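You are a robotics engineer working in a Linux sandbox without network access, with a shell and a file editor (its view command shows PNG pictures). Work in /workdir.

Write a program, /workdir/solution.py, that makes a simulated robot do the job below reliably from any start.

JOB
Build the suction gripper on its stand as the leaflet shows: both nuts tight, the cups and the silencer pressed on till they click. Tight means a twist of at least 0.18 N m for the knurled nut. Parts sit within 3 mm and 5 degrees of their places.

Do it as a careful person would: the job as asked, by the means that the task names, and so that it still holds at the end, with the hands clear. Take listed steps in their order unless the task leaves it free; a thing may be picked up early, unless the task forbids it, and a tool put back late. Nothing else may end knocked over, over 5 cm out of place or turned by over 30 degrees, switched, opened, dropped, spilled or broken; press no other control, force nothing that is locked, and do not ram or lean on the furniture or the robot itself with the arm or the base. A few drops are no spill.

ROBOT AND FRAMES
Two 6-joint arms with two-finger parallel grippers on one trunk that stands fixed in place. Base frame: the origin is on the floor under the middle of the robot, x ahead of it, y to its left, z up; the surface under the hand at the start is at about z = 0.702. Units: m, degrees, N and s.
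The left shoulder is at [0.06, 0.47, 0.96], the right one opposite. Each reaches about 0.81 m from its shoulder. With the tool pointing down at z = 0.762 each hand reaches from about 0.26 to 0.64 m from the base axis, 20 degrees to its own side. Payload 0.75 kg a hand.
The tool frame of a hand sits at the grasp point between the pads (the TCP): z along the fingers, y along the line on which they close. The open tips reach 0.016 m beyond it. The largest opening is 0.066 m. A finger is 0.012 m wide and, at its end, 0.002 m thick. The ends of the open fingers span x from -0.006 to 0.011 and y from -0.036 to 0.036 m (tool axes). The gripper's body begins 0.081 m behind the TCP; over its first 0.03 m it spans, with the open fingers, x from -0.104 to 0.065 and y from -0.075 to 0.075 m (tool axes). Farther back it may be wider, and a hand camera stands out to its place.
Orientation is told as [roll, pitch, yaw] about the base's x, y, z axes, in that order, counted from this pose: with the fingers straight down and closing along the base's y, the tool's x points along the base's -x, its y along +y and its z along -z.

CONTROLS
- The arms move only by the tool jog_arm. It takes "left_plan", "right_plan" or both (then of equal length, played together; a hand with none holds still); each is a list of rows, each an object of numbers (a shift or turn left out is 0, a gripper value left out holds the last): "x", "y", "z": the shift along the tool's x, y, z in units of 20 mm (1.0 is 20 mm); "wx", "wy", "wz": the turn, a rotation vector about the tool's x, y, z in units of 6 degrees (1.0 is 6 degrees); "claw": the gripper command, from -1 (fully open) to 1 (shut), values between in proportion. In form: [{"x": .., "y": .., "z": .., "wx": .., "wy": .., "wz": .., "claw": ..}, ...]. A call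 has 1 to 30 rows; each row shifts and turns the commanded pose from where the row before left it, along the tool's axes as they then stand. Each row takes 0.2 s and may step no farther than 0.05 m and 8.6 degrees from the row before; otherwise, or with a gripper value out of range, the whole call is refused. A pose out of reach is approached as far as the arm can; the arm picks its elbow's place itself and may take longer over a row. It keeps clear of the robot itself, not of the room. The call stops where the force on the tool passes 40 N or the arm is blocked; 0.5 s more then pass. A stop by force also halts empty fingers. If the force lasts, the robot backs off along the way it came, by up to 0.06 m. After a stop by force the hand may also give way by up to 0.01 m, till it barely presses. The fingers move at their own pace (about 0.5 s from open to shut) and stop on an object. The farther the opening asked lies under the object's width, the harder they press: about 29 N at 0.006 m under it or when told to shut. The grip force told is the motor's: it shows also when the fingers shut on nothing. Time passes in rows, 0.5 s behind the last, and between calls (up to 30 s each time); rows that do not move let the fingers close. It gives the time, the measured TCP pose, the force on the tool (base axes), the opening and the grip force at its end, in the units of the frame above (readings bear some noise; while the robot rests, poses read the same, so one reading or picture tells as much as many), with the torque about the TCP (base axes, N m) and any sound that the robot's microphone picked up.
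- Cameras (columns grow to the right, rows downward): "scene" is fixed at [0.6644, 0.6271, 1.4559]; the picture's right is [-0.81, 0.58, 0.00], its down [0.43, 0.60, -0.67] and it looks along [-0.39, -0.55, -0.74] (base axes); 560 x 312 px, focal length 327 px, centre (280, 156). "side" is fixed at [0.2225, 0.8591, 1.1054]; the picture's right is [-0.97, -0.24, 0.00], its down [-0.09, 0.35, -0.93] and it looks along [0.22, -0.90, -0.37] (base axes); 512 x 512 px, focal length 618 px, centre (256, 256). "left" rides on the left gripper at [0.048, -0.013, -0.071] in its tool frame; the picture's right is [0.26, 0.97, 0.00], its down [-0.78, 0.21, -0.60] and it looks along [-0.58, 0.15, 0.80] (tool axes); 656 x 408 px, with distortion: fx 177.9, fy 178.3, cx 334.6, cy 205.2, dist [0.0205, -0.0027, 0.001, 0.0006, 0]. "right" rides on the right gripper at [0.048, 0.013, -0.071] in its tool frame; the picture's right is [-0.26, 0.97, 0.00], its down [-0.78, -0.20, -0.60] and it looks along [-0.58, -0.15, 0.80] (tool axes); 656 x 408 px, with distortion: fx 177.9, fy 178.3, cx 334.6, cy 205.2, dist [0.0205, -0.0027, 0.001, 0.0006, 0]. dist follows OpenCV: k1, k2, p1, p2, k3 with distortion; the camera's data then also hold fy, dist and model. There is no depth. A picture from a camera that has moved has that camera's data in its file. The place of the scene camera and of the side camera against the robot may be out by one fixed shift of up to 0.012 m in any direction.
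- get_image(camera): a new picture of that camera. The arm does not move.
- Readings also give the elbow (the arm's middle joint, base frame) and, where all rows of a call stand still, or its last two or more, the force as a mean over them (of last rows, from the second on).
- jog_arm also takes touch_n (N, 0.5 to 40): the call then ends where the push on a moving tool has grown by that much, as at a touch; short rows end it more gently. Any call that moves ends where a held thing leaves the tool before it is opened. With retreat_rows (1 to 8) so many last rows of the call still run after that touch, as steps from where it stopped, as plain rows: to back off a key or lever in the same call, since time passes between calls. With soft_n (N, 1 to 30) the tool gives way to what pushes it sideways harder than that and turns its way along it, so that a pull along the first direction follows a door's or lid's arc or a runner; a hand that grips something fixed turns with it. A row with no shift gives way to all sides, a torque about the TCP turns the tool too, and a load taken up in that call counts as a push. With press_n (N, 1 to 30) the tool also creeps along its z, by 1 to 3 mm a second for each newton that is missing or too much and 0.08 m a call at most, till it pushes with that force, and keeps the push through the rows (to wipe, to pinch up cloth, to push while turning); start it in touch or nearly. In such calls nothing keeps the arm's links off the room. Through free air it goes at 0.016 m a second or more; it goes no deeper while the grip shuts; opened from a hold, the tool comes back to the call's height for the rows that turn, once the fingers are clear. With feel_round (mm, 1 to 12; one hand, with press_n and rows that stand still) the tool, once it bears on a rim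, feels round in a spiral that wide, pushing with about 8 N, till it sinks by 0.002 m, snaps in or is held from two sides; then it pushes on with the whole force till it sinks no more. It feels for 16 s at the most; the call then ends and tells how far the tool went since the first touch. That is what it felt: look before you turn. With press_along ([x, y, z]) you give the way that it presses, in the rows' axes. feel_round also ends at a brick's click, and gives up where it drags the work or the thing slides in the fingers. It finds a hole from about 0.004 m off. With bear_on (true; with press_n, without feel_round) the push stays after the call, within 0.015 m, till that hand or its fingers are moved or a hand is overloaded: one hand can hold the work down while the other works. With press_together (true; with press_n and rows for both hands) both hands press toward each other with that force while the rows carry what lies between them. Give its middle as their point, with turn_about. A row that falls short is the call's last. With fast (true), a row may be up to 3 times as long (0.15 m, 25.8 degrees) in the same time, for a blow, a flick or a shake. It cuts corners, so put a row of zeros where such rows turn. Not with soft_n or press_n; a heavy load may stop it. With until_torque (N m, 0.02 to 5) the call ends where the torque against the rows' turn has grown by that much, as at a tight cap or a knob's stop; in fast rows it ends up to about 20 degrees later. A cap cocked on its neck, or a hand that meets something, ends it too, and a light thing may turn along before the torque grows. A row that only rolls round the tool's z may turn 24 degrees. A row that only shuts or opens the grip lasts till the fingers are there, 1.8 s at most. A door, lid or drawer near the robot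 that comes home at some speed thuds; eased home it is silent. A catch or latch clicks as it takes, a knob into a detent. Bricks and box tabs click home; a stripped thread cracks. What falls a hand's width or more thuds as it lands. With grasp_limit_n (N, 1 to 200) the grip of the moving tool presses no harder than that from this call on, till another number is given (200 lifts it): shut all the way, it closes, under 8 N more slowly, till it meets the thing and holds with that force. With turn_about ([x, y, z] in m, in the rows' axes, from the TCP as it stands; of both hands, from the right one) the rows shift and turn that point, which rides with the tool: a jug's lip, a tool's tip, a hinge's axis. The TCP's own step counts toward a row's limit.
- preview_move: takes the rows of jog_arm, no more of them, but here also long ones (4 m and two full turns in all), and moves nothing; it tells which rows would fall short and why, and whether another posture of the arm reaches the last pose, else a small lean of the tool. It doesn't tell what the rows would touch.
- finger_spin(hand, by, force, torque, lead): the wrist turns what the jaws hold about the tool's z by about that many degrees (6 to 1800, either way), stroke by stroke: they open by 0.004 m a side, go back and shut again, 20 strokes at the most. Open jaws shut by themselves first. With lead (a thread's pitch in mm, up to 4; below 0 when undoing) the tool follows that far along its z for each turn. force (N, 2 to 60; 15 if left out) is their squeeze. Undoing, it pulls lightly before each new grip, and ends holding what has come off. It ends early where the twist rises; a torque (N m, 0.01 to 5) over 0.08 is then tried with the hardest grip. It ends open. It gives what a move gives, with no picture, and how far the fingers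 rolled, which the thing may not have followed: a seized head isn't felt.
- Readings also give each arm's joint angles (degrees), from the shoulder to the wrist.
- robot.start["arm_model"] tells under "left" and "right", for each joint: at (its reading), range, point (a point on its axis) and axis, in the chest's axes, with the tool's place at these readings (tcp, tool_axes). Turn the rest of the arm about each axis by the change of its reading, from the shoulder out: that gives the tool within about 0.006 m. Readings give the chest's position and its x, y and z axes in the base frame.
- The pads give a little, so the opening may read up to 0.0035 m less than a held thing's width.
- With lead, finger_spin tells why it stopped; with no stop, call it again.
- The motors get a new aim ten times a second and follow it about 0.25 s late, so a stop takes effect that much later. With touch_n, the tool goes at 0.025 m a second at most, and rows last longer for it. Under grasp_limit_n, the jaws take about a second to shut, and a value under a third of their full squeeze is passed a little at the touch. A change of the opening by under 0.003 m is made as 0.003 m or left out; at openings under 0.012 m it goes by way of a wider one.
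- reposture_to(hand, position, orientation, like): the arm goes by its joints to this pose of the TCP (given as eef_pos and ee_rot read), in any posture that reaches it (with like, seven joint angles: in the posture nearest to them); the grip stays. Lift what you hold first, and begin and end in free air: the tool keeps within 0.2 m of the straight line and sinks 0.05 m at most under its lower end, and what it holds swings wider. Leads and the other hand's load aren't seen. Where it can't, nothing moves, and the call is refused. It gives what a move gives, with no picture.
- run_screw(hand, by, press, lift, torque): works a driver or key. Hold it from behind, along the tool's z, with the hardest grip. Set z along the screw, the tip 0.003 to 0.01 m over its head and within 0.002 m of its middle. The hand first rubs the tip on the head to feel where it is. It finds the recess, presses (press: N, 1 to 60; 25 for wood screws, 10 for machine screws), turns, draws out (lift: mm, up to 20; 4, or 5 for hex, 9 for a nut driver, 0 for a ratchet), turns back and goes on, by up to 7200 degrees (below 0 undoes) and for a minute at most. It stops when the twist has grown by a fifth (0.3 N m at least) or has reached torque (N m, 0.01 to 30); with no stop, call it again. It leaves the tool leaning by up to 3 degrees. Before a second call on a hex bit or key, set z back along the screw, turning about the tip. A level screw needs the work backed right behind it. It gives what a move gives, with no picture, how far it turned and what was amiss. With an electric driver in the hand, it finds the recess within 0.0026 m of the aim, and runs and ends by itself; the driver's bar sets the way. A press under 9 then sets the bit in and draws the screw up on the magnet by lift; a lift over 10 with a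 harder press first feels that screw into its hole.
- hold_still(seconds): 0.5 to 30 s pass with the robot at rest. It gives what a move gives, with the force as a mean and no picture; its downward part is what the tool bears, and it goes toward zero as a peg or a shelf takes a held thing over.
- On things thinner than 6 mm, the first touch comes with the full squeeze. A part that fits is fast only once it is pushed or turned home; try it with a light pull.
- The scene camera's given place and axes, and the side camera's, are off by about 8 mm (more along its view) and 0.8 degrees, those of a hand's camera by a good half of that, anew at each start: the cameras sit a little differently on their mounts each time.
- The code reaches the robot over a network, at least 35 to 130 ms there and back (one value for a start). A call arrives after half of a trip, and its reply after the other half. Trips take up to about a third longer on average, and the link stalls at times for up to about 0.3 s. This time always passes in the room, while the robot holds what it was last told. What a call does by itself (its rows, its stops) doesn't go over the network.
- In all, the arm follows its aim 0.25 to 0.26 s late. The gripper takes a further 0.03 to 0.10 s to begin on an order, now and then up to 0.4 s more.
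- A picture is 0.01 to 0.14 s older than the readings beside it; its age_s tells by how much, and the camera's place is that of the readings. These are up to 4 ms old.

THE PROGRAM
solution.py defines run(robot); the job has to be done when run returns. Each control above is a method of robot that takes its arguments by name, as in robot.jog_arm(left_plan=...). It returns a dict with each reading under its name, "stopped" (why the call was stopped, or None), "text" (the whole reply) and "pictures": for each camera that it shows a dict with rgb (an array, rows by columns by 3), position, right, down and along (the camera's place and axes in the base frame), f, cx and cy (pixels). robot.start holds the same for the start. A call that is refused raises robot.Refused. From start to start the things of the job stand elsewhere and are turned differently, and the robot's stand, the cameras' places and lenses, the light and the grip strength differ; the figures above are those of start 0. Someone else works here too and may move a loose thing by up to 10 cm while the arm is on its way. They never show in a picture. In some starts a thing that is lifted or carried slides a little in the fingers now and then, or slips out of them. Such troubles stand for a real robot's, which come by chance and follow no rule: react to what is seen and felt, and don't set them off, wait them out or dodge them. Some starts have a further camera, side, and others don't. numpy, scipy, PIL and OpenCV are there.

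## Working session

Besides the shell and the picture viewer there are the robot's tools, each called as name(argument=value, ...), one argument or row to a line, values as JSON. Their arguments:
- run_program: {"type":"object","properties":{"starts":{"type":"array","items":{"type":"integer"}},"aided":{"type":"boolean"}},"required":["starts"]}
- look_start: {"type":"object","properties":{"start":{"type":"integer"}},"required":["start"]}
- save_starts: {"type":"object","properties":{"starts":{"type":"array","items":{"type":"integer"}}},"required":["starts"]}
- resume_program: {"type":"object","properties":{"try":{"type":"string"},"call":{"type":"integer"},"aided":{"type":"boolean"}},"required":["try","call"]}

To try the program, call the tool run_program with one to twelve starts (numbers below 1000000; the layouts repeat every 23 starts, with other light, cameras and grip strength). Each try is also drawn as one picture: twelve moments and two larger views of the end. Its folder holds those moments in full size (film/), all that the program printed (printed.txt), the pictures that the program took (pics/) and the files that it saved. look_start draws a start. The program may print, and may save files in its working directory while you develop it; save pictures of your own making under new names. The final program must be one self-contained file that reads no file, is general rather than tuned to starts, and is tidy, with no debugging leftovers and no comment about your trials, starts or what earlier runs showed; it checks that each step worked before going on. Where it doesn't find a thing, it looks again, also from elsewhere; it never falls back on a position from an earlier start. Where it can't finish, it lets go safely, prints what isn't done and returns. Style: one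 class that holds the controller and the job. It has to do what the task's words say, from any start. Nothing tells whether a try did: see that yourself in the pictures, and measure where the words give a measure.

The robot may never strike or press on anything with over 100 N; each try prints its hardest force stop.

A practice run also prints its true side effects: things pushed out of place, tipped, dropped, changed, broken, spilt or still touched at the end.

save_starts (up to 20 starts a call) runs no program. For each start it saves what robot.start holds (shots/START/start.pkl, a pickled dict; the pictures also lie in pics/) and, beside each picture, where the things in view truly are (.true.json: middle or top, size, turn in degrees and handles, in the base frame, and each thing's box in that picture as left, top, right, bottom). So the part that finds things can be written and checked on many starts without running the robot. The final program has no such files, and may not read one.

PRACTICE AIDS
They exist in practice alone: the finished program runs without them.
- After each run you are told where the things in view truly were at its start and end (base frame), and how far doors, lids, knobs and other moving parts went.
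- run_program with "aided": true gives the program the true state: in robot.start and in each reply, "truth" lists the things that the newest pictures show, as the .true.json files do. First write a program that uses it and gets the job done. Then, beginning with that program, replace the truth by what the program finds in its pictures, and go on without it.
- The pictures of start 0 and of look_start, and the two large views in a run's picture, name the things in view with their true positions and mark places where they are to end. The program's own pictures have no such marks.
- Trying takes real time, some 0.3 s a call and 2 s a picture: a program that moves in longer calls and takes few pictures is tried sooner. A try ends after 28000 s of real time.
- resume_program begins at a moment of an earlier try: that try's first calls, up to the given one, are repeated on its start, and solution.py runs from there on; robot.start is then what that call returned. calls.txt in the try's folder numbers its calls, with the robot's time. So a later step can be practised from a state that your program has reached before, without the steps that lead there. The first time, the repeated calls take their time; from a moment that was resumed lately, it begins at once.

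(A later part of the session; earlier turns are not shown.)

```bash
cd /workdir; cat src/a_geom.py src/b_shapes.py src/c_models.py
```

```text
"""Build the suction gripper on its stand, as the leaflet shows."""
from itertools import product
from types import SimpleNamespace as Record

import cv2
import numpy as np

cv2.setNumThreads(1)
MM = 0.001
DEG = np.pi / 180
TABLE = 0.702
UP = np.array([0.0, 0.0, 1.0])


# ---------------------------------------------------------------- rigid motions

def unit(v):
    return v / np.maximum(np.linalg.norm(v, axis=-1, keepdims=True), 1e-12)


def norm(v):
    return np.linalg.norm(v, axis=-1)


def wrap(angle):
    return (angle + np.pi) % (2 * np.pi) - np.pi


def spin(axis, angle):
    """Rotation(s) about coordinate axis 0, 1 or 2."""
    angle = np.asarray(angle, float)
    i, j = (axis + 1) % 3, (axis + 2) % 3
    R = np.zeros(angle.shape + (3, 3))
    R[..., axis, axis] = 1
    R[..., i, i] = R[..., j, j] = np.cos(angle)
    R[..., j, i] = np.sin(angle)
    R[..., i, j] = -R[..., j, i]
    return R


def rotation(vector):
    return cv2.Rodrigues(np.array(vector, float))[0]


def rotvec(R):
    w = np.array([R[2, 1] - R[1, 2], R[0, 2] - R[2, 0], R[1, 0] - R[0, 1]]) / 2
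    if np.trace(R) > 2.99:
        return w * (1 + w @ w / 6)
    return cv2.Rodrigues(np.array(R))[0].ravel()


def frame(R=None, p=(0, 0, 0)):
    R, p = np.eye(3) if R is None else R, np.asarray(p, float)
    T = np.zeros(np.broadcast_shapes(R.shape[:-2], p.shape[:-1]) + (4, 4))
    T[..., :3, :3], T[..., :3, 3], T[..., 3, 3] = R, p, 1
    return T


def inverse(T):
    R = np.swapaxes(T[..., :3, :3], -1, -2)
    return frame(R, -(R @ T[..., :3, 3:])[..., 0])


def apply(T, points):
    return np.asarray(points, float) @ np.swapaxes(T[..., :3, :3], -1, -2) + (
        T[..., None, :3, 3] if T.ndim > 2 else T[:3, 3])


def shifted(T, offset):
    return frame(T[..., :3, :3], T[..., :3, 3] + offset)


def twist(step, centre):
    """The motion that shifts by step[:3] and turns by step[3:] about a point."""
    R = rotation(step[3:])
    return frame(R, centre + step[:3] - R @ centre)


def difference(A, B):
    """The shift and turn, in outer axes, that lead from pose B to pose A."""
    return np.r_[A[:3, 3] - B[:3, 3], rotvec(A[:3, :3] @ B[:3, :3].T)]


def align(a, b):
    """The least rotation that takes direction a to direction b."""
    axis = np.cross(a, b)
    if norm(axis) < 1e-9:
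        axis = np.cross(a, [0.6, 0.8, 0.0]) * 1e-9
    return rotation(unit(axis) * np.arctan2(norm(np.cross(a, b)), a @ b))


def spread(shift, turn):
    """A pose covariance from deviations in mm and degrees."""
    return np.diag(np.r_[np.ones(3) * shift * MM, np.ones(3) * turn * DEG] ** 2)


def flat(across, height, yaw):
    """The same for a thing that lies level."""
    return spread(np.r_[np.ones(2) * across, height], np.array([0.1, 0.1, yaw]))


# ---------------------------------------------------------------- shapes (mm)

# How an outline shows: the weights of red, green and blue, whether the inside is higher (1),
# lower (-1) or either (0), and the least step that counts, with white at 1.
PAINTS = {
    'blue': ((-1, 0, 1), 1, 0.035), 'brass': ((0.6, 0, -1), 1, 0.035), 'green': ((-1.2, 1, -0.15), 1, 0.03),
    'red': ((1, -1.2, 0), 1, 0.037), 'dark': ((0, 0.3, 0.7), -1, 0.03), 'hole': ((0.3, 0.4, 0.3), -1, 0.025),
    'throat': ((0.3, 0.4, 0.3), -1, 0.02), 'metal': ((0.3, 0.4, 0.3), 0, 0.02),
    'crease': ((0.3, 0.4, 0.3), 0, 0.015), 'none': ((0, 0, 0), 0, 1.0)}
PAINT = {name: i for i, name in enumerate(PAINTS)}
CHANNEL, POLARITY, CONTRAST = (np.array(column, np.float32) for column in zip(*PAINTS.values()))


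def block(corners, paint, creases=False, step=5.0):
    """A six-faced solid; corner 4i + 2j + k is the low (0) or high (1) one along x, y and z."""
    V = np.array(corners, float) * MM
    planes, rims = {}, []
    for bit in (4, 2, 1):
        for high in (0, bit):
            a, b, c, d = V[[i for i in range(8) if i & bit == high]]
            middle = (a + b + c + d) / 4
            n = unit(np.cross(d - a, c - b))
            n = n * np.sign(n @ (middle - V.mean(0)))
            planes[bit, high] = np.r_[n, n @ middle]
    for bit in (4, 2, 1):
        for i in (i for i in range(8) if not i & bit):
            edge = V[i | bit] - V[i]
            count = max(1, int(norm(edge) / (step * MM)))
            sides = [planes[other, i & other][:3] for other in (4, 2, 1) if other != bit]
            rims += [np.r_[V[i] + edge * (k + 0.5) / count, unit(edge), *sides, PAINT[paint], creases]
                     for k in range(count)]
    return Record(planes=np.array(list(planes.values())), corners=V, rims=rims, paint=PAINT[paint])


def box(x, y, z, paint, creases=False, step=5.0):
    return block([(a, b, c) for a in x for b in y for c in z], paint, creases, step)


def lathe(profile, paint, x=0.0, y=0.0, creases=(), step=1.2):
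    """A solid of revolution about z from (height, radius) pairs; creases lists rims that show."""
    P = np.array([(profile[0][0], 0), *profile, (profile[-1][0], 0)], float) * MM
    along = unit(np.diff(P, axis=0))
    centre, rims, flanks = np.array([x, y, 0.0]) * MM, [], []
    for i in range(1, len(P) - 1):
        (dz0, dr0), (dz1, dr1), (z, r) = along[i - 1], along[i], P[i]
        if dr0 * dz1 - dz0 * dr1 > 0.1:
            count = int(np.clip(2 * np.pi * r / (step * MM), 12, 48))
            for angle in np.arange(count) * 2 * np.pi / count:
                out = np.array([np.cos(angle), np.sin(angle), 0])
                rims.append(np.r_[centre + out * r + UP * z, np.cross(UP, out), out * dz0 - UP * dr0,
                                  out * dz1 - UP * dr1, PAINT[paint], i - 1 in creases])
        if dz1 > 0.1:
            count = int(round(norm(P[i + 1] - P[i]) / (step * MM)))
            flanks += [np.r_[P[i] + (P[i + 1] - P[i]) * (k + 0.5) / count, dz1, dr1, centre[:2], PAINT[paint]]
                       for k in range(count)]
    cones = [np.r_[a[0], b[0], a[1], b[1], centre[:2], PAINT[paint]]
             for a, b in zip(P, P[1:]) if b[0] > a[0]]
    return Record(cones=cones, rims=rims, flanks=flanks)


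def hole(x, y, z, diameter, facing=1, paint='hole'):
    """A dark opening in a face that looks up (1) or down (-1); a throat lies in a hollow under the face."""
    count = int(np.clip(diameter * 1.6, 10, 20))
    turn = np.arange(count) * 2 * np.pi / count
    outs = np.stack([np.cos(turn), np.sin(turn), 0 * turn], 1)
    return Record(holes=[np.r_[(np.array([x, y, z]) + out * diameter / 2) * MM, np.cross(UP, out), out, PAINT[paint], facing]
                         for out in outs])


def shape(*pieces):
    """Joins pieces into the arrays that outlines, sight lines and clearances are worked out from."""
    def gather(name, width):
        return np.array([row for piece in pieces for row in getattr(piece, name, [])]).reshape(-1, width)
    blocks = [piece for piece in pieces if hasattr(piece, 'planes')]
    s = Record(rims=gather('rims', 14), flanks=gather('flanks', 7), holes=gather('holes', 11),
               cones=gather('cones', 7), blocks=blocks)
    s.points = np.vstack([s.rims[:, :3], *[b.corners for b in blocks]])
    s.centre = (s.points.min(0) + s.points.max(0)) / 2
    s.radius = norm(s.points - s.centre).max() + 2 * MM
    return s


def outline(s, eye):
    """The edge samples of a shape that face an eye: places, tangents, outward ways and paints."""
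    r = s.rims
    sight = unit(eye - r[:, :3])
    first, second = (sight * r[:, 6:9]).sum(1), (sight * r[:, 9:12]).sum(1)
    most, least, creased = np.maximum(first, second), np.minimum(first, second), r[:, 13] > 0
    top = np.where(first > second, r[:, 8], r[:, 11]) > 0.9
    edge = (least < -0.02) & (most > np.where(creased & ~top, 0.3, 0))
    crease = creased & (least > 0.02)
    back = np.where((first < second)[:, None], r[:, 6:9], r[:, 9:12])
    out = np.cross(r[:, 3:6], sight)
    out *= np.sign((out * (back + r[:, 6:9] + r[:, 9:12])).sum(1))[:, None]
    parts = [np.c_[r[:, :6], out, np.where(crease, PAINT['crease'], r[:, 12])][edge | crease]]
    h = s.holes
    parts.append(h[unit(eye - h[:, :3])[:, 2] * h[:, 10] > np.where(h[:, 9] == PAINT['throat'], 0.62, 0.25), :10])
    if len(s.flanks):
        z, radius, dz, dr, x, y, paint = s.flanks.T
        cosine = (dz * radius + dr * (eye[2] - z)) / (dz * np.maximum(np.hypot(eye[0] - x, eye[1] - y), 1e-6))
        for side in (1, -1):
            angle = np.arctan2(eye[1] - y, eye[0] - x) + side * np.arccos(np.clip(cosine, -1, 1))
            c, n = np.cos(angle), np.sin(angle)
            parts.append(np.c_[x + radius * c, y + radius * n, z, dr * c, dr * n, dz,
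                               dz * c, dz * n, -dr, paint][np.abs(cosine) < 0.97])
    return np.vstack(parts)


def crossings(s, eye, ways, reach):
    """For each solid of a shape: its paint, and whether each sight line meets it within its reach."""
    paints, hits = [], []
    for b in s.blocks:
        slope = ways @ b.planes[:, :3].T
        t = (b.planes[:, 3] - b.planes[:, :3] @ eye) / np.where(np.abs(slope) < 1e-9, 1e-9, slope)
        enter = np.where(slope < 0, t, 0).max(1)
        paints.append([b.paint])
        hits.append((enter < np.minimum(np.where(slope < 0, 9.0, t).min(1), reach))[:, None])
    if len(s.cones):
        z0, z1, r0, r1, x, y, paint = s.cones.T
        dx, dy, dz = ways.T[:, :, None]
        dz = np.where(np.abs(dz) < 1e-9, 1e-9, dz)
        ta, tb = (z0 - eye[2]) / dz, (z1 - eye[2]) / dz
        near, far = np.maximum(np.minimum(ta, tb), 0), np.minimum(np.maximum(ta, tb), reach[:, None])
        k = (r1 - r0) / (z1 - z0)
        ex, ey, er = eye[0] - x, eye[1] - y, r0 + k * (eye[2] - z0)
        a, b, c = dx * dx + dy * dy - (k * dz) ** 2, ex * dx + ey * dy - er * k * dz, ex * ex + ey * ey - er * er
        middle = np.clip(-b / np.where(np.abs(a) < 1e-12, 1e-12, a), near, far)
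        least = np.minimum.reduce([(a * t + 2 * b) * t + c for t in (near, far, middle)])
        paints.append(paint)
        hits.append((near < far) & (least < 0))
    return np.concatenate(paints), np.hstack(hits)


STEM_SEATS = [(x, y) for y in (17, -17) for x in (-50, 0, 50)]
STUDS = (-90, 90)
PORT = 128
CUPS = {'green': (-50, 12, 'green'), 'red': (0, 15, 'red'), 'orange': (50, 10.5, 'brass')}
CUP_GRIP = 6.0
LYING_TILTS = {'stem': 95.5, 'silencer': 91, 'green': 87, 'red': 87, 'orange': 87, 'nut': 90, 'spacer': 90}
MOST_TRIES, MOST_SECONDS = 18, 7000
PITCH, THREAD = 1 * MM, 6.2 * MM
SEATED, TIGHT, SHORT_STROKE = 0.14, 0.2, 30 * DEG
SKEWS, JERK = (0, 25 * DEG, -25 * DEG), 45 * DEG
RINGS = ('nut', 'spacer')
PLATES = ('manifold', 'keeper')
FIXTURES = ('stand', 'leaflet', 'rack', 'board', 'feet')
HUES = {'red': 1, 'orange': 24.5, 'stem': 38, 'silencer': 51.5, 'green': 131}

# The leaflet's steps: a kind of part, its place on the manifold (the manifold's own is on the stand),
# and how far above that place it first meets its mate.
STEPS = [('manifold', (0, 0, 30), 16.5),
         *[('stem', (x, y, 4), 18) for x, y in STEM_SEATS],
         *[('spacer', (x, 0, 22), 31.5) for x in STUDS],
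         ('keeper', (0, 0, 36), 31.3),
         *[('nut', (x, 0, 44), 9.5) for x in STUDS],
         *[(kind, (x, y, 67.3), 10.3) for y in (17, -17) for kind, (x, _, _) in CUPS.items()],
         ('silencer', (PORT, 0, 8), 14)]


def cup(lip, paint):
    profile = [(0, 7.8), (10.6, 8), (14.6, lip - 1), (18.6, lip - 3.8), (22.2, lip - 1), (26.5, lip - 3.8), (32, lip)]
    return shape(lathe(profile, paint, creases=(6,)), hole(0, 0, 0, 8.3, -1), hole(0, 0, 27, 5.6, 1, 'throat'))


def make_shapes():
    stem = [(0, 4.9), (1.5, 6), (18, 6), (18, 9), (32, 9), (32, 6), (63.3, 6), (63.3, 4), (72, 4), (74, 2.7)]
    return {
        **{kind: cup(lip, paint) for kind, (_, lip, paint) in CUPS.items()},
        'stem': shape(lathe(stem, 'brass', creases=(4,), step=1.5), hole(0, 0, 74, 3.5)),
        'spacer': shape(lathe([(0, 9), (14, 9)], 'dark'), hole(0, 0, 14, 6.6), hole(0, 0, 0, 6.6, -1)),
        'nut': shape(lathe([(0, 11.7), (1, 12.8), (13, 12.8), (14, 11.7)], 'metal', creases=(0, 3), step=2),
                     *[hole(0, 0, 14, 6.2), hole(0, 0, 0, 6.2, -1)] * 3),
        'silencer': shape(lathe([(0, 3.9), (1.5, 4.9), (14, 4.9), (14, 8.4), (18, 8.4)], 'dark'),
                          lathe([(18, 8.1), (45.5, 8.1), (47, 7.5)], 'brass')),
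        'manifold': shape(box((-104.8, 144.8), (-27.8, 27.8), (0.5, 22), 'blue', True),
                          *[lathe([(22, 3), (53.5, 3)], 'none', x) for x in STUDS],
                          *[hole(x, y, 22, 12.15) for x, y in STEM_SEATS],
                          hole(25, 0, 22, 10), hole(-25, 0, 22, 8.15), hole(PORT, 0, 22, 9.8)),
        'keeper': shape(box((-105, 105), (-28, 28), (0, 8), 'metal', True),
                        *[hole(x, y, 8, 13) for x, y in STEM_SEATS], *[hole(x, 0, 8, 7) for x in STUDS]),
        'stand': shape(box((-110, 150), (-50, 50), (0, 10), 'dark', True),
                       *[box((x - 12, x + 12), (-22, 22), (10, 30), 'metal', True, 4) for x in (-90, 125)],
                       *[box((x - 10, x + 10), (-12, 12), (0, 4), 'dark', step=4) for x in (-120, 160)],
                       lathe([(10, 45), (20, 45), (20, 41.5), (30, 41.5)], 'metal', creases=(1, 3), step=4),
                       lathe([(30, 5), (46, 5)], 'metal', 25, creases=(1,)),
                       lathe([(30, 4), (46, 4)], 'metal', -25, creases=(1,))),
        'leaflet': shape(block([(x, y + 0.49 * up, 0.87 * up) for x in (-210, 210) for y in (0, 3) for up in (4, 301)],
                               'metal', step=8)),
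        'feet': shape(*[box((x - 7, x + 7), (-29, 29), (0, 14), 'dark') for x in (-69, 69)]),
        'rack': shape(box((-122, 122), (-44, 44), (0, 24), 'metal', True)),
        'board': shape(box((-122, 122), (-44, 44), (0, 16), 'metal', True),
                       *[lathe([(16, 3), (22, 3)], 'none', x, y) for x in range(-100, 101, 50) for y in (-24, 24)]),
        'robot': shape(box((0, 190), (-700, 700), (600, 860), 'none', step=200),
                       box((0, 161), (-700, 700), (600, 930), 'none', step=200)),
    }


SHAPES = make_shapes()


def finger(side):
    """One finger with its knuckle, in tool axes, with the edge of its tip on the plane y = 0."""
    corners = [(-25.3, 6.7, -50), (-1.2, 0, 16), (-23.3, 30.9, -50), (-1.2, 1.9, 16),
               (21.7, 6.7, -50), (8.6, 0, 16), (21.7, 30.9, -50), (8.6, 1.9, 16)]
    return shape(block(np.array(corners) * [1, side, 1], 'dark', step=1.5),
                 box((-27, 33), (3 * side, 34 * side), (-85, -48), 'none'))


FINGERS = {side: finger(side) for side in (1, -1)}


def fingers(opening):
    return [(FINGERS[side], frame(None, (0, side * opening / 2, 0))) for side in (1, -1)]
```

```bash
cd /workdir; cat src/d_vision.py src/d_zfind.py
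```

```text
# ---------------------------------------------------------------- pictures

def make_view(picture, pose):
    """A picture with its white balance, its lens and its camera's pose."""
    sample = picture['rgb'][::4, ::4].reshape(-1, 3).astype(np.float32)
    grey = sample[np.ptp(sample, axis=1) < 0.25 * sample.max(1)]
    level = grey.sum(1)
    white = np.median(grey[level >= np.percentile(level, 75)], axis=0)
    lens = np.array([[picture['f'], 0, picture['cx']], [0, picture.get('fy', picture['f']), picture['cy']], [0, 0, 1]])
    return Record(rgb=picture['rgb'], gain=white.mean() / white / max(white.mean(), 110), lens=lens, T=pose,
                  bend=np.array(picture.get('dist', np.zeros(5)), float), blinds=[])


def camera_pose(picture):
    U, _, V = np.linalg.svd(np.array([picture['right'], picture['down'], picture['along']]).T)
    return frame(U @ V, picture['position'])


def project(view, points):
    """Pixels of points; those behind or far beside the camera land outside the picture."""
    c = (points - view.T[:3, 3]) @ view.T[:3, :3]
    xy = c[..., :2] / np.maximum(c[..., 2:], 1e-4)
    x, y = np.moveaxis(xy * np.minimum(1, 2.6 / np.maximum(norm(xy), 1e-9))[..., None], -1, 0)
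    k1, k2, p1, p2 = view.bend[:4]
    r = x * x + y * y
    gain = 1 + r * (k1 + r * k2)
    u = x * gain + 2 * p1 * x * y + p2 * (r + 2 * x * x)
    v = y * gain + 2 * p2 * x * y + p1 * (r + 2 * y * y)
    return np.stack([view.lens[0, 0] * u + view.lens[0, 2], view.lens[1, 1] * v + view.lens[1, 2]], -1)


def sight_lines(view, pixels):
    flat = cv2.undistortPoints(np.array(pixels, float).reshape(-1, 1, 2), view.lens, view.bend).reshape(-1, 2)
    return unit(np.c_[flat, np.ones(len(flat))] @ view.T[:3, :3].T)


def on_level(view, pixels, height):
    """Where the sight lines of pixels meet a level plane."""
    ways = sight_lines(view, pixels)
    return view.T[:3, 3] + ways * ((height - view.T[2, 3]) / np.minimum(ways[:, 2:], -1e-3))


def in_picture(view, pixels, margin=3):
    height, width = view.rgb.shape[:2]
    return ((pixels > margin) & (pixels < (width - 1 - margin, height - 1 - margin))).all(-1)


def softened(view):
    return cv2.GaussianBlur(view.rgb.astype(np.float32) * view.gain, (0, 0), 0.8).astype(np.float32)


def sample(image, pixels):
    pixels = pixels.astype(np.float32)
    return cv2.remap(image, pixels[..., 0], pixels[..., 1], cv2.INTER_CUBIC, borderMode=cv2.BORDER_REPLICATE)


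def hidden(view, points, bodies, paints=None):
    """Which points lie behind a body, or in line with a solid of their own paint."""
    eye = view.T[:3, 3]
    ways, reach = unit(points - eye), norm(points - eye)
    result = np.zeros(len(points), bool)
    for s, T in bodies:
        centre = apply(T, s.centre) - eye
        near = np.flatnonzero(~result & (centre @ centre - (ways @ centre) ** 2 < s.radius ** 2))
        if len(near):
            back = np.linalg.inv(T[:3, :3].T)
            local = (eye - T[:3, 3]) @ back, ways[near] @ back
            result[near] = crossings(s, *local, reach[near] - 1.5 * MM)[1].any(1)
            if paints is not None:
                solid, hits = crossings(s, *local, reach[near] + 1)
                result[near] |= (hits & (solid == paints[near, None])).any(1)
    return result


def visible_edges(view, bodies, others):
    """The edge samples of (shape, pose) bodies that a picture should show."""
    eye = view.T[:3, 3]
    rows = []
    for s, T in bodies:
        e = outline(s, np.linalg.solve(T[:3, :3], eye - T[:3, 3]))
        R = T[:3, :3].T
        rows.append(np.c_[apply(T, e[:, :3]), e[:, 3:6] @ R, e[:, 6:9] @ R, e[:, 9]])
    e = np.vstack(rows)
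    e = e[in_picture(view, project(view, e[:, :3])) & (e[:, 9] != PAINT['none'])]
    points, pixels, paints = e[:, :3], project(view, e[:, :3]), e[:, 9].astype(int)
    along = unit(project(view, points + 1e-4 * e[:, 3:6]) - pixels)
    normals = along[:, ::-1] * [1, -1]
    slopes = np.stack([((project(view, points + 1e-5 * axis) - pixels) * normals).sum(1) / 1e-5
                       for axis in np.eye(3)], 1)
    sign = np.sign((slopes * e[:, 6:9]).sum(1))[:, None]
    normals, slopes = normals * sign, slopes * sign
    aside = slopes / np.maximum((slopes ** 2).sum(1), 1.0)[:, None]
    inner = np.isin(paints, (PAINT['hole'], PAINT['throat'], PAINT['crease']))
    probes = points + ~inner[:, None] * aside + (paints == PAINT['throat'])[:, None] * unit(eye - points) * 8 * MM
    blinds = [(s, view.T @ T) for s, T in view.blinds]
    foreign = others + blinds
    drop = (hidden(view, probes, bodies, np.where(inner, -1, paints))
            | hidden(view, points + 2.5 * aside, foreign, np.where(paints <= PAINT['red'], paints, -1))
            | hidden(view, points - 2.5 * aside, foreign))
    faint = ~drop & (paints <= PAINT['dark'])
    faint[faint] = hidden(view, 2 * (points + 1.5 * aside)[faint] - eye, blinds)
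    drop |= faint & np.isin(paints, (PAINT['brass'], PAINT['dark']))
    keep = ~drop & (norm(slopes) > 1)
    return Record(points=points[keep], pixels=pixels[keep], normals=normals[keep], slopes=slopes[keep],
                  paints=paints[keep], faint=faint[keep])


def edge_steps(view, edges, span):
    """How sharply the picture steps, as each edge should, at half pixels across it."""
    offsets = np.arange(-2 * span - 2, 2 * span + 3) / 2
    across = edges.pixels[:, None] + offsets[:, None] * edges.normals[:, None]
    along = edges.normals[:, None, ::-1] * [0.8, -0.8]
    colours = np.mean([sample(view.rgb, across + k * along) for k in (-1, 0, 1)], axis=0) * view.gain
    values = np.einsum('nkc,nc->nk', colours, CHANNEL[edges.paints])
    steps = (values[:, :-4] + values[:, 1:-3] - values[:, 3:-1] - values[:, 4:]) / 2
    polarity = POLARITY[edges.paints][:, None]
    return np.where(polarity == 0, np.abs(steps), steps * polarity) / CONTRAST[edges.paints][:, None]


def edge_peaks(steps):
    """The offset of every step's peak, and its strength (zero where there is none)."""
    left, middle, right = steps[:, :-2], steps[:, 1:-1], steps[:, 2:]
    peak = (middle >= left) & (middle > right) & (middle > 1)
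    fine = 0.5 * (left - right) / np.minimum(left - 2 * middle + right, -1e-6)
    places = (np.arange(middle.shape[1]) - (middle.shape[1] - 1) / 2 + np.where(peak, fine, 0)) / 2
    return places, np.where(peak, middle, 0)


def coarse_step(view, edges, slopes, cov, rng):
    """Searches the whole prior for the motion that lays most edge samples on steps."""
    every = max(1, len(slopes) // 200)
    edges = Record(**{name: value[::every] for name, value in vars(edges).items()})
    slopes = slopes[::every]
    root = np.linalg.cholesky(cov)
    gain = slopes @ root
    sigma = np.percentile(norm(gain), 80)
    span = int(np.clip(3 * sigma + 2, 4, 45))
    strength = edge_peaks(edge_steps(view, edges, span))[1]
    marks = np.sqrt(np.minimum(strength, 8) / 8).astype(np.float32)
    rows, middle = np.arange(len(marks))[:, None] * marks.shape[1], (marks.shape[1] - 1) / 2
    trials, width = rng.normal(size=(6, 900)) * 1.2, max(sigma / 3, 0.8)
    trials[:, 0] = 0
    while True:
        bell = np.exp(-0.5 * (np.arange(-int(5 * width), int(5 * width) + 1) / (2 * width)) ** 2)
        near = np.minimum(cv2.filter2D(marks, -1, bell[None], borderType=cv2.BORDER_CONSTANT), 1).ravel()
        at = np.clip(np.rint(2 * gain @ trials + middle), 0, 2 * middle).astype(int)
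        score = near[rows + at].mean(0) - 0.002 * (trials ** 2).sum(0)
        best = trials[:, np.argsort(-score)[:25]]
        if width < 0.55:
            return root @ best[:, 0]
        scatter = np.linalg.cholesky(np.linalg.inv(np.eye(6) + gain.T @ gain / (len(gain) * 0.25 * width ** 2)))
        trials = np.c_[best, np.repeat(best, 16, axis=1) + scatter @ rng.normal(size=(6, 400))]
        width *= 0.7


def swelling(edges):
    """Blur and sheen widen or narrow outlines and holes a little; this much, in pixels, is left open."""
    holes = np.isin(edges.paints, (PAINT['hole'], PAINT['throat']))
    return 0.6 * np.c_[~holes & (edges.paints != PAINT['crease']), holes]


def fit(view, bodies, others, centre, cov, coarse=True):
    """Moves bodies together, within a prior about a centre, until their edges lie on the picture's.

    Gives the motion, its covariance, the share of edge samples matched, and their number."""
    total, prior, rng = np.zeros(6), np.eye(8), np.random.default_rng(0)
    prior[:6, :6] = np.linalg.inv(cov)
    result = Record(motion=np.eye(4), step=total, cov=cov, share=0.0, count=0, merit=0.0, edges=None)
    for stage in range(4):
        motion = twist(total, centre)
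        edges = visible_edges(view, [(s, motion @ T) for s, T in bodies], others)
        if len(edges.points) < 8:
            return result
        slopes = np.c_[edges.slopes, np.cross(edges.points - centre - total[:3], edges.slopes)]
        if stage == 0 and coarse:
            total = coarse_step(view, edges, slopes, cov, rng)
            continue
        places, strength = edge_peaks(edge_steps(view, edges, 5))
        slopes, step, rows = np.c_[slopes, swelling(edges)], np.zeros(8), np.arange(len(slopes))
        for width in (2.5, 1.7, 1.2, 0.9, 0.8) if stage < 2 else (1.2, 0.9, 0.8):
            misses = places - (slopes @ step)[:, None]
            pick = np.argmax(np.sqrt(strength) * np.exp(-0.5 * (misses / (1.5 * width)) ** 2), axis=1)
            miss, sure = misses[rows, pick], np.minimum(strength[rows, pick], 3) / 3
            weights = sure * np.maximum(1 - (miss / (2 * width)) ** 2, 0) ** 2 / 0.5 ** 2
            info = slopes.T @ (slopes * weights[:, None]) + prior
            step = step + np.linalg.solve(info, slopes.T @ (weights * miss) - prior @ (np.r_[total, 0, 0] + step))
        total = np.r_[total[:3] + step[:3], rotvec(rotation(step[3:6]) @ rotation(total[3:]))]
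        if np.abs(slopes[:, :6] @ step[:6]).max() < 0.6:
            break
    edges.found, edges.miss = (sure > 0) & (np.abs(miss) < 1), miss
    strength = np.minimum(strength, 10)
    merit = np.log((1 + edges.found * strength[rows, pick]) / (1.3 + strength.sum(1) / 5)).sum()
    return Record(motion=twist(total, centre), step=total, cov=np.linalg.inv(info)[:6, :6], swell=step[6:],
                  share=edges.found.sum() / (1e-6 + (edges.found | ~edges.faint).sum()),
                  count=int(edges.found.sum()), merit=merit, edges=edges)


def top_view(view, height, cell):
    """A picture laid out on a level plane around its camera: colours, places, and where it shows that plane."""
    steps = np.arange(-0.33, 0.33, cell)
    places = np.stack(np.broadcast_arrays(view.T[0, 3] + 0.08 + steps[:, None], view.T[1, 3] + steps, height), -1)
    pixels, few = project(view, places), places[::3, ::3]
    blind = hidden(view, few.reshape(-1, 3), [(s, view.T @ T) for s, T in view.blinds]).reshape(few.shape[:2])
    blind = cv2.resize(cv2.dilate(blind.astype(np.uint8), np.ones((3, 3))), pixels.shape[:2]) > 0
    return Record(rgb=sample(softened(view), pixels), places=places,
                  shown=in_picture(view, pixels) & ~blind)


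def plate_guesses(view, s, foot, count=6):
    """The level poses at which the rims of a plate's top face lie on most edges of a picture."""
    cell, level = 0.003, s.blocks[0].corners[:, 2].max()
    rims = outline(s, s.centre + 0.5 * UP)
    rims = rims[(np.abs(rims[:, 2] - level) < 1e-4) & (rims[:, 9] != PAINT['none'])]
    rims = rims[::max(1, len(rims) // 70)]
    top = top_view(view, foot + level, cell)
    grey = np.log(np.maximum(top.rgb[..., 1], 0.05))
    gx, gy = cv2.Sobel(grey, -1, 0, 1), cv2.Sobel(grey, -1, 1, 0)
    strength = np.minimum(np.hypot(gx, gy) / 0.3, 1) * top.shown
    pad = int(s.radius / cell) + 12
    maps = []
    for way in np.arange(12) * np.pi / 12:
        along = cv2.dilate((strength * np.cos(np.arctan2(gy, gx) - way) ** 8).astype(np.float32), np.ones((3, 3)))
        along = np.where(top.shown, along - 0.7 * cv2.blur(along, (11, 11)), 0.12)
        maps.append(np.pad(along.astype(np.float32), pad))
    guesses, size = [], len(grey)
    for yaw in np.arange(0, 2 * np.pi, 3 * DEG):
        cells = np.rint(rims[:, :3] @ spin(2, yaw).T / cell).astype(int) + pad
        ways = np.rint((np.arctan2(rims[:, 7], rims[:, 6]) + yaw) * 12 / np.pi).astype(int) % 12
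        score = sum(maps[way][i:i + size, j:j + size] for (i, j, _), way in zip(cells, ways))
        for _ in range(2):
            i, j = np.unravel_index(score.argmax(), score.shape)
            guesses.append((score[i, j], yaw, top.places[i, j] - UP * level))
            score[max(i - 8, 0):i + 8, max(j - 8, 0):j + 8] = 0
    best = []
    for _, yaw, p in sorted(guesses, key=lambda guess: -guess[0]):
        if all(norm(p - other) > 0.02 or abs(wrap(yaw - turn)) > 10 * DEG for turn, other in best):
            best.append((yaw, p))
    return [frame(spin(2, yaw), p) for yaw, p in best[:count]]


def fit_views(views, s, T, cov, others):
    """Fits a shape to views one after the other; gives its pose and how well they then show it."""
    slop, rest = spread(0.8, 0.5), cov
    for coarse in (True, False):
        finds = []
        for view in views:
            centre = apply(T, s.centre)
            finds.append(fit(view, [(s, T)], others, centre, rest + slop, coarse))
            gain = rest @ np.linalg.inv(rest + slop)
            T = twist(gain @ finds[-1].step, centre) @ T
            rest = rest - gain @ (rest + slop - finds[-1].cov) @ gain.T
        rest = np.linalg.inv(np.linalg.inv(cov) + np.linalg.inv(rest + spread(0.7, 3)))
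    merit, count = sum(found.merit for found in finds), sum(len(found.edges.points) for found in finds if found.edges)
    return Record(T=T, merit=merit, quality=merit / (count + 30), finds=finds)


def directions(tilts, count):
    return [spin(2, 2 * np.pi * k / count) @ spin(1, tilt * DEG)
            for tilt in tilts for k in range(count if tilt % 180 else 1)]


def identify(views, kind, point, others):
    """The pose near a point in which views show a small part best, out of all the ways it may lie."""
    s = SHAPES[kind]
    turns = directions((0, 90), 12)[:7] + directions((35,), 5) if kind in RINGS else (
        directions((0, 180, 90), 12) + directions((50, 130), 7))
    finds = [Record(T=frame(R, point - R @ (s.centre + UP * along))) for R in turns
             for along in {'stem': (-0.014, 0.01), 'silencer': (0.007,)}.get(kind, (0,))]
    for keep, some, shift, turn in ((7, views[:1], 4, 13), (2, views[:3], 3, 10), (1, views, 1.5, 5)):
        tried = []
        for found in finds:
            cov, axis = spread(shift, turn), found.T[:3, 2]
            cov[:3, :3] += np.outer(axis, axis) * (shift / 20 * s.radius) ** 2
            tried.append(fit_views(some, s, found.T, cov, others))
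            sunk = TABLE - apply(tried[-1].T, s.points)[:, 2].min()
            tried[-1].merit -= 5 * len(some) * max(sunk / MM - shift - 2, 0)
        finds = sorted(tried, key=lambda found: -found.merit)[:keep]
    return finds[0]


def covered(view, bodies):
    """A mask of the pixels that bodies cover, with a small margin."""
    height, width = view.rgb.shape[:2]
    pixels = np.stack(np.meshgrid(np.arange(1, width, 3), np.arange(1, height, 3)), -1)
    mask = hidden(view, view.T[:3, 3] + sight_lines(view, pixels), bodies).reshape(pixels.shape[:2])
    return cv2.resize(cv2.dilate(mask.astype(np.uint8), np.ones((3, 3))), (width, height)) > 0


def clues(view, kind, bodies):
    """How much each pixel hints at a part not yet known: by its hue, or else by curved edges left unexplained."""
    soft = softened(view)
    known = [(s, T) for s, T in bodies if not s.blocks or s is SHAPES['leaflet']]
    bare = (~covered(view, known) & ~view.blind).astype(np.float32)
    if kind in HUES:
        hue, saturation, value = cv2.split(cv2.cvtColor(soft, cv2.COLOR_RGB2HSV))
        match = (np.abs(wrap((hue - HUES[kind]) * DEG)) < 7 * DEG) & (saturation > 0.2) & (value > 0.1)
        return cv2.GaussianBlur(bare * match, (0, 0), 4)
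    for pixel in visible_edges(view, bodies, []).pixels:
        cv2.circle(bare, pixel.round().astype(int).tolist(), 3, 0, -1)
    grey = np.log(np.maximum(soft.max(2), 0.1))
    gx, gy = cv2.Sobel(grey, -1, 1, 0), cv2.Sobel(grey, -1, 0, 1)
    bare *= np.clip(np.hypot(gx, gy) / 0.5 - 0.2, 0, 1) / (gx * gx + gy * gy + 1e-6)
    xx, xy, yy = (cv2.GaussianBlur(bare * term, (0, 0), 6) for term in (gx * gx, gx * gy, gy * gy))
    return xx + yy - np.hypot(xx - yy, 2 * xy)


def showing(views, point, bodies, within):
    """The views that show a point, the nearest first."""
    near = sorted(views, key=lambda view: norm(view.T[:3, 3] - point))
    return [view for view in near if norm(view.T[:3, 3] - point) < within and in_picture(view, project(view, point), 8)
            and not hidden(view, point[None], bodies + [(s, view.T @ T) for s, T in view.blinds])[0]]


def hints(views, kind, places, bodies):
    """How well views agree that a part of a kind, not yet known, is at each of the places."""
    total, weights = 0, 0.2
    for view in views:
        near = np.flatnonzero(norm(places[:, 0] - view.T[:3, 3]) < 0.35)
        if len(near):
            pixels, weight, hint = project(view, places[near]), *np.zeros((2, *places.shape[:2]))
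            shown = in_picture(view, pixels) & (sample(view.blind.astype(np.float32), pixels) < 0.5)
            weight[near] = shown * np.clip(0.35 - norm(places[near] - view.T[:3, 3]), 0, 0.15)
            hint[near] = sample(clues(view, kind, bodies), pixels)
            total, weights = total + weight * hint, weights + weight
    return total / weights
```

```bash
cd /workdir; cat src/e_arm.py src/e_zroom.py src/g_move.py
```

```text
# ---------------------------------------------------------------- the arm

UPPER_ARM, FOREARM, HAND = np.array([0.05955, 0.0, 0.3]), 0.3, 0.1997
STRAIGHT = np.arctan2(UPPER_ARM[0], UPPER_ARM[2])
FLANGE = spin(1, np.pi / 2)
DOWNWARD = np.diag([-1.0, 1.0, -1.0])
LOWEST, HIGHEST = np.radians([[-150, -60, 20, -120, 12, -171], [150, 69, 160, 120, 122, 171]])
DEAD_BAND = np.radians([0.3, 0.7, 0.38, 0, 0, 0])
STIFFNESS = np.array([90.0, 265.0, 227.0, 30.0, 65.0, 10.0])
PLAY = np.diag(np.radians([0.05, 0.08, 0.1, 0.12, 0.12, 0.12]) ** 2)
WIDEST = 0.066


def linkage(shoulder, q):
    """For joint angles: the tool's pose, the joints' axes and a point on each."""
    turret = spin(2, q[..., 0])
    upper = turret @ spin(1, q[..., 1])
    fore = upper @ spin(1, q[..., 2] - np.pi / 2)
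    rolled = fore @ spin(0, q[..., 3])
    bent = rolled @ spin(1, q[..., 4])
    elbow = shoulder + upper @ UPPER_ARM
    wrist = elbow + fore[..., 0] * FOREARM
    T = frame(bent @ spin(0, q[..., 5]) @ FLANGE, wrist + bent[..., 0] * HAND)
    axes = [turret[..., 2], turret[..., 1], upper[..., 1], fore[..., 0], rolled[..., 1], bent[..., 0]]
    return Record(T=T, axes=axes, points=[shoulder, shoulder, elbow, wrist, wrist, wrist])


def jacobian(shoulder, q, centre):
    """The shift of a point on the tool, and the tool's turn, for each joint."""
    links = linkage(shoulder, q)
    return np.r_[np.cross(links.axes, centre - np.array(links.points)).T, np.array(links.axes).T]


def joint_angles(shoulder, T):
    """The joint angles for tool poses; the elbow is straight where they are too far away."""
    wrist = T[..., :3, 3] - T[..., :3, 2] * HAND - shoulder
    turn, out, up = np.arctan2(wrist[..., 1], wrist[..., 0]), norm(wrist[..., :2]), wrist[..., 2]
    length, span = norm(UPPER_ARM), norm(wrist)
    lean = np.arctan2(out, up) - np.arccos(np.clip((length ** 2 + span ** 2 - FOREARM ** 2) / (2 * length * span), -1, 1))
    lift = lean - STRAIGHT
    slope = np.arctan2(length * np.cos(lean) - up, out - length * np.sin(lean))
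    M = np.swapaxes(spin(2, turn) @ spin(1, slope), -1, -2) @ T[..., :3, :3] @ FLANGE.T
    return np.stack([turn, lift, slope - lift + np.pi / 2, np.arctan2(M[..., 1, 0], -M[..., 2, 0]),
                     np.arccos(np.clip(M[..., 0, 0], -1, 1)), np.arctan2(M[..., 0, 1], M[..., 0, 2])], -1)


def leeway(q):
    """How far the joints are from the nearest end of their range; for a nearly straight elbow, by the reach left."""
    reach = 2 * FOREARM * (np.cos((LOWEST[2] - STRAIGHT) / 2) - np.cos((q[..., 2] - STRAIGHT) / 2))
    return np.minimum(np.minimum(q - LOWEST, HIGHEST - q).min(-1), reach / 0.12)


def steps_between(shoulder, first, last, pace, turn=8 * DEG):
    """Joint angles from after a first to a last set, at which the tool moves and turns no more than so far."""
    poses = linkage(shoulder, np.linspace(first, last, 9)).T
    steps = np.array([difference(B, A) for A, B in zip(poses, poses[1:])])
    count = int(8 * max(norm(steps[:, :3]).max() / pace, norm(steps[:, 3:]).max() / turn)) + 1
    return list(np.linspace(first, last, count + 1)[1:])


def pointing(p, heading=0.0, tilt=0.0, roll=0.0):
    """A tool pose: fingers down, tilted toward a heading, and rolled about themselves."""
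    return frame(spin(2, heading) @ spin(1, -np.asarray(tilt)) @ DOWNWARD @ spin(2, roll), p)


def lever(R, offset):
    """Carries a small motion from axes R to the outer axes and to a point at an offset."""
    return np.block([[R, np.cross(R.T, offset).T], [np.zeros((3, 3)), R]])


def row_between(A, B):
    step = inverse(A) @ B
    return dict(zip(('x', 'y', 'z', 'wx', 'wy', 'wz'),
                    np.r_[step[:3, 3] / 0.02, rotvec(step[:3, :3]) / (6 * DEG)].tolist()))


# ---------------------------------------------------------------- room for the hand

def distance(s, points):
    """How far points, in a shape's axes, lie outside it."""
    gaps = [(b.planes[:, :3] @ points.T - b.planes[:, 3:]).max(0) for b in s.blocks]
    if len(s.cones):
        z0, z1, r0, r1, x, y, _ = s.cones.T[:, :, None]
        px, py, pz = points.T
        out = np.hypot(px - x, py - y) - r0 - (r1 - r0) * np.clip((pz - z0) / (z1 - z0), 0, 1)
        over = np.maximum(z0 - pz, pz - z1)
        gaps.append((np.hypot(np.maximum(out, 0), np.maximum(over, 0)) + np.minimum(np.maximum(out, over), 0)).min(0))
    return np.min(gaps, axis=0)


def clearance(poses, points, bodies, enough=0.02, floor=TABLE):
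    """For each pose, the least gap between its points (x, y, z, margin) and the table or a body."""
    if len(poses) > 1000:
        return np.concatenate([clearance(some, points, bodies, enough, floor) for some in np.array_split(poses, 2)])
    x, y, z = (poses[:, :3].transpose(1, 0, 2) @ np.c_[points[:, :3], np.ones(len(points))].T).astype(np.float32)
    gaps, reach = np.minimum((z - points[:, 3]).min(1) - floor, enough), enough + points[:, 3].max()
    x, y, z, index = x.ravel(), y.ravel(), z.ravel(), np.arange(x.size)
    boxes = [(rim.min(0) - reach, rim.max(0) + reach, s, T) for s, T in bodies for rim in [apply(T, s.points)]]
    for k, (low, high, s, T) in enumerate(sorted(boxes, key=lambda box: -box[1][2])):
        if k in (2, 3, 8):
            keep = z < high[2]
            x, y, z, index = x[keep], y[keep], z[keep], index[keep]
        low, high = low.astype(np.float32), high.astype(np.float32)
        near = np.flatnonzero((x > low[0]) & (x < high[0]) & (y > low[1]) & (y < high[1]) & (z < high[2]))
        if len(near):
            pose, point = np.divmod(index[near], len(points))
            places = np.c_[x[near], y[near], z[near]]
            np.minimum.at(gaps, pose, distance(s, (places - T[:3, 3]) @ T[:3, :3]) - points[point, 3])
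    return gaps


def skin(x, y, z, counts, margin):
    """Points on the faces of a block whose x and y ranges change from its first z to its second."""
    u, v, w = (a.ravel() for a in np.meshgrid(*[np.linspace(0, 1, n) for n in counts]))
    def between(ends, k):
        low, high = np.outer(1 - w, ends[0]).T + np.outer(w, ends[1]).T
        return low + (high - low) * k
    points = np.c_[between(x, u), between(y, v), z[0] + (z[1] - z[0]) * w, margin[0] + (margin[1] - margin[0]) * w]
    return points[(u % 1 == 0) | (v % 1 == 0) | (w == 0)] * MM


FINGER_SKIN = np.vstack([skin([(-1.5, 9), (-8, 12)], [(0, 2), (2, 10)], (16, -2), (3, 2, 5), (0, 0.5)),
                         skin([(-10, 13), (-25, 22)], [(2, 12), (7, 31)], (-7, -50), (4, 2, 6), (1, 3)),
                         skin([(-27, 33)] * 2, [(3, 34)] * 2, (-52, -78), (4, 3, 2), (4, 5))])
BODY_SKIN = np.vstack([skin([(-104, 65)] * 2, [(-75, 75)] * 2, (-81, -111), (11, 9, 2), (3, 3)),
                       skin([(40, 72)] * 2, [(-34, 34)] * 2, (-66, -100), (2, 5, 2), (3, 3)),
                       skin([(-60, 60), (-40, 40)], [(-50, 50), (-40, 40)], (-140, -210), (3, 3, 3), (12, 12))])


def hand_points(opening):
    finger_points = FINGER_SKIN + (0, opening / 2, 0, 0)
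    return np.vstack([finger_points, finger_points * (1, -1, 1, 1), BODY_SKIN])


def part_points(s, T):
    points = apply(T, s.points[::max(1, len(s.points) // 90)])
    return np.c_[points, np.zeros(len(points))]


def resting(s, R, place):
    """The pose of a shape that is turned by R and lies on the table with its middle over a place."""
    offset = np.r_[(R @ s.centre)[:2], (s.points @ R[2]).min()]
    return frame(R, np.r_[place[:2], TABLE] - offset)


def room_over(s):
    """The room that a plate passes through as it is lifted."""
    low, high = s.blocks[0].corners.min(0) / MM, s.blocks[0].corners.max(0) / MM
    return shape(box((low[0], high[0]), (low[1], high[1]), (high[2] - 2, high[2] + 60), 'none', step=99))


ROOM_OVER_STAND = shape(box((-125, 165), (-62, 62), (0, 90), 'none', step=99))
STACK = shape(box((-111, 151), (-34, 34), (25, 60), 'none', step=99), box((-105, 136), (-32, 32), (60, 90), 'none', step=99),
              box((-63, 63), (-33, 33), (90, 130), 'none', step=99))


# ---------------------------------------------------------------- ways to hold the parts

def grasps_across(place, width, tilts, depth=11, cost=0.0, heading=0.0, lean=0.0):
    """Tool poses, in a part's axes, that pinch it at a place so far along the fingers.

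    A grasp has a toll for taking the part, and a cost for fitting it, most where the camera sees the part end on."""
    pinch = np.array([3.7, 0, depth]) * MM
    return [Record(T=pointing(np.array(place) * MM, heading * DEG, tilt * DEG) @ frame(spin(0, lean * DEG)) @ frame(None, -pinch),
                   pinch=pinch, width=width * MM, toll=abs(lean) * 0.7, cost=cost + 3 * np.exp(-((tilt + 28) / 25) ** 2))
            for tilt in tilts]


def grasps_endwise(length):
    """Tool poses that pinch a round part by its ends, to get it out of a tight place."""
    pinch = np.array([3.7, 0, 13]) * MM
    return [Record(T=frame(spin(0, side * np.pi / 2), UP * length * MM / 2) @ frame(None, -pinch), pinch=pinch,
                   width=length * MM, toll=4.0, cost=np.inf) for side in (1, -1)]


def make_grasps():
    steep, around = range(-45, 56, 5), [*range(-180, 180, 10), -135, -55, -45, 45, 55, 135]
    level = [*range(-60, 70, 10), -90, -75, -45, 45, 75, 90]
    grasps = {
        'manifold': [], 'keeper': grasps_across((0, 0, 4), 56, steep, 8) + grasps_across((0, 0, 5), 56, steep[:-2], 14.5, 1),
        'stem': grasps_across((0, 0, 26), 18, around) + grasps_across((0, 0, 48), 12, level, 9, 0.5),
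        'spacer': grasps_across((0, 0, 9), 18, level, 12) + grasps_endwise(14),
        'nut': grasps_across((0, 0, 8), 26, level, 12) + grasps_endwise(14),
        'silencer': grasps_across((0, 0, 30), 16, around, 13) + grasps_endwise(47),
        **{kind: grasps_across((0, 0, 17), 2 * lip, around) + grasps_endwise(32) for kind, (_, lip, _) in CUPS.items()}}
    for heading, side in ((0, 1), (180, -1)):
        grasps['manifold'] += grasps_across((20, 0, 13), 56, steep, 9, 0, heading)
        for lean in (5, -5):
            grasps['manifold'] += grasps_across((20 - 12 * side, 0, 15), 56, (35, 40, 45, 50), 10, 0, heading, lean)
    for lean in (5, -5):
        grasps['keeper'] += grasps_across((0, 0, 4), 56, (10, 20, 30, 40, 45), 8, 0, 0, lean)
        grasps['keeper'] += grasps_across((0, 0, 6), 56, (30, 35, 40, 45), 14.5, 1, 0, lean)
    return grasps


def symmetries(kind):
    """The motions that leave a part as it was."""
    count = {'manifold': 1, 'keeper': 2}.get(kind, 24)
    turns = frame(spin(2, np.arange(count) * 2 * np.pi / count))
    flip = twist(np.array([0, 0, 0, np.pi, 0, 0]), SHAPES[kind].centre)
    return np.concatenate([turns, turns @ flip]) if kind in (*RINGS, 'keeper') else turns


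GRASPS = make_grasps()
TURNING_GRASPS = [Record(**{**vars(grasp), 'cost': abs(tilt) / 10}) for tilt in (*range(-30, 51, 10), 45)
                  for grasp in grasps_across((0, 0, 9), 26, [tilt], 12)]
SYMMETRIES = {kind: symmetries(kind) for kind in GRASPS}

    def load(self, arm):
        """The points of a hand and of what it holds."""
        held = [part_points(arm.held.shape, arm.held.T)] if arm.held else []
        return np.vstack([hand_points(arm.width), *held])

    def park(self, arm):
        if not arm.parked:
            self.swing(arm, pointing((0.28, arm.side * 0.45, 0.98)))
            arm.parked = True

    def travel(self, arm, goal, pace=0.03):
        """Parks the other arm and takes this one's tool to a pose."""
        self.park(self.arms[arm is self.arms[0]])
        arm.parked = False
        self.swing(arm, goal, pace)

    def swing(self, arm, goal, pace=0.03):
        """Goes to a pose by the joints, lifting the arm at the shoulder as far as the way needs it."""
        ends = np.array([arm.q, self.joints(arm, goal)])
        bodies, points, best = self.obstacles(arm.held), self.load(arm), None
        for lifts in sorted(product((0, 3, 6, 10, 15, 22), repeat=2), key=sum):
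            stops = np.array([ends[0], *(ends - np.outer(np.radians(lifts), np.eye(6)[1])), ends[1]])
            counts = np.abs(np.diff(stops, axis=0)) @ (1, 1, 0.7, 0.4, 0.4, 0.2) / (2 * DEG)
            path = np.vstack([np.linspace(a, b, int(n) + 2) for a, b, n in zip(stops, stops[1:], counts)])
            poses = linkage(arm.shoulder, path + arm.offset + arm.play).T
            gaps, places = clearance(poses, points, bodies, floor=self.floor), poses[:, :3, 3]
            wanted = np.minimum.reduce([gaps[k] - MM + 0.2 * norm(places - places[k]) for k in (0, -1)])
            short = (np.minimum(wanted, 0.018) - gaps).max()
            if best is None or short < best[0] - MM / 2:
                best = short, stops
            if short <= 0:
                break
        if best[0] > 0: print('    SHORT path %.0f' % (best[0] * 1e3))  #DEV
        self.follow(arm, [q for q, before in zip(best[1][1:], best[1]) if np.abs(q - before).max() > 0], pace)

    def settle(self, arm, goal, within=1.2 * MM, pace=0.012):
        """Moves the tool straight to a pose, and corrects by the readings what the soft joints leave."""
        for _ in range(4):
            miss = difference(goal, self.tool(arm))
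            if norm(miss[:3]) < within and norm(miss[3:]) < 2 * DEG:
                break
            self.line(arm, goal, pace)

    def rise(self, arm, height, pace=0.012):
        return self.line(arm, shifted(self.tool(arm), UP * height), pace, free=False)
```

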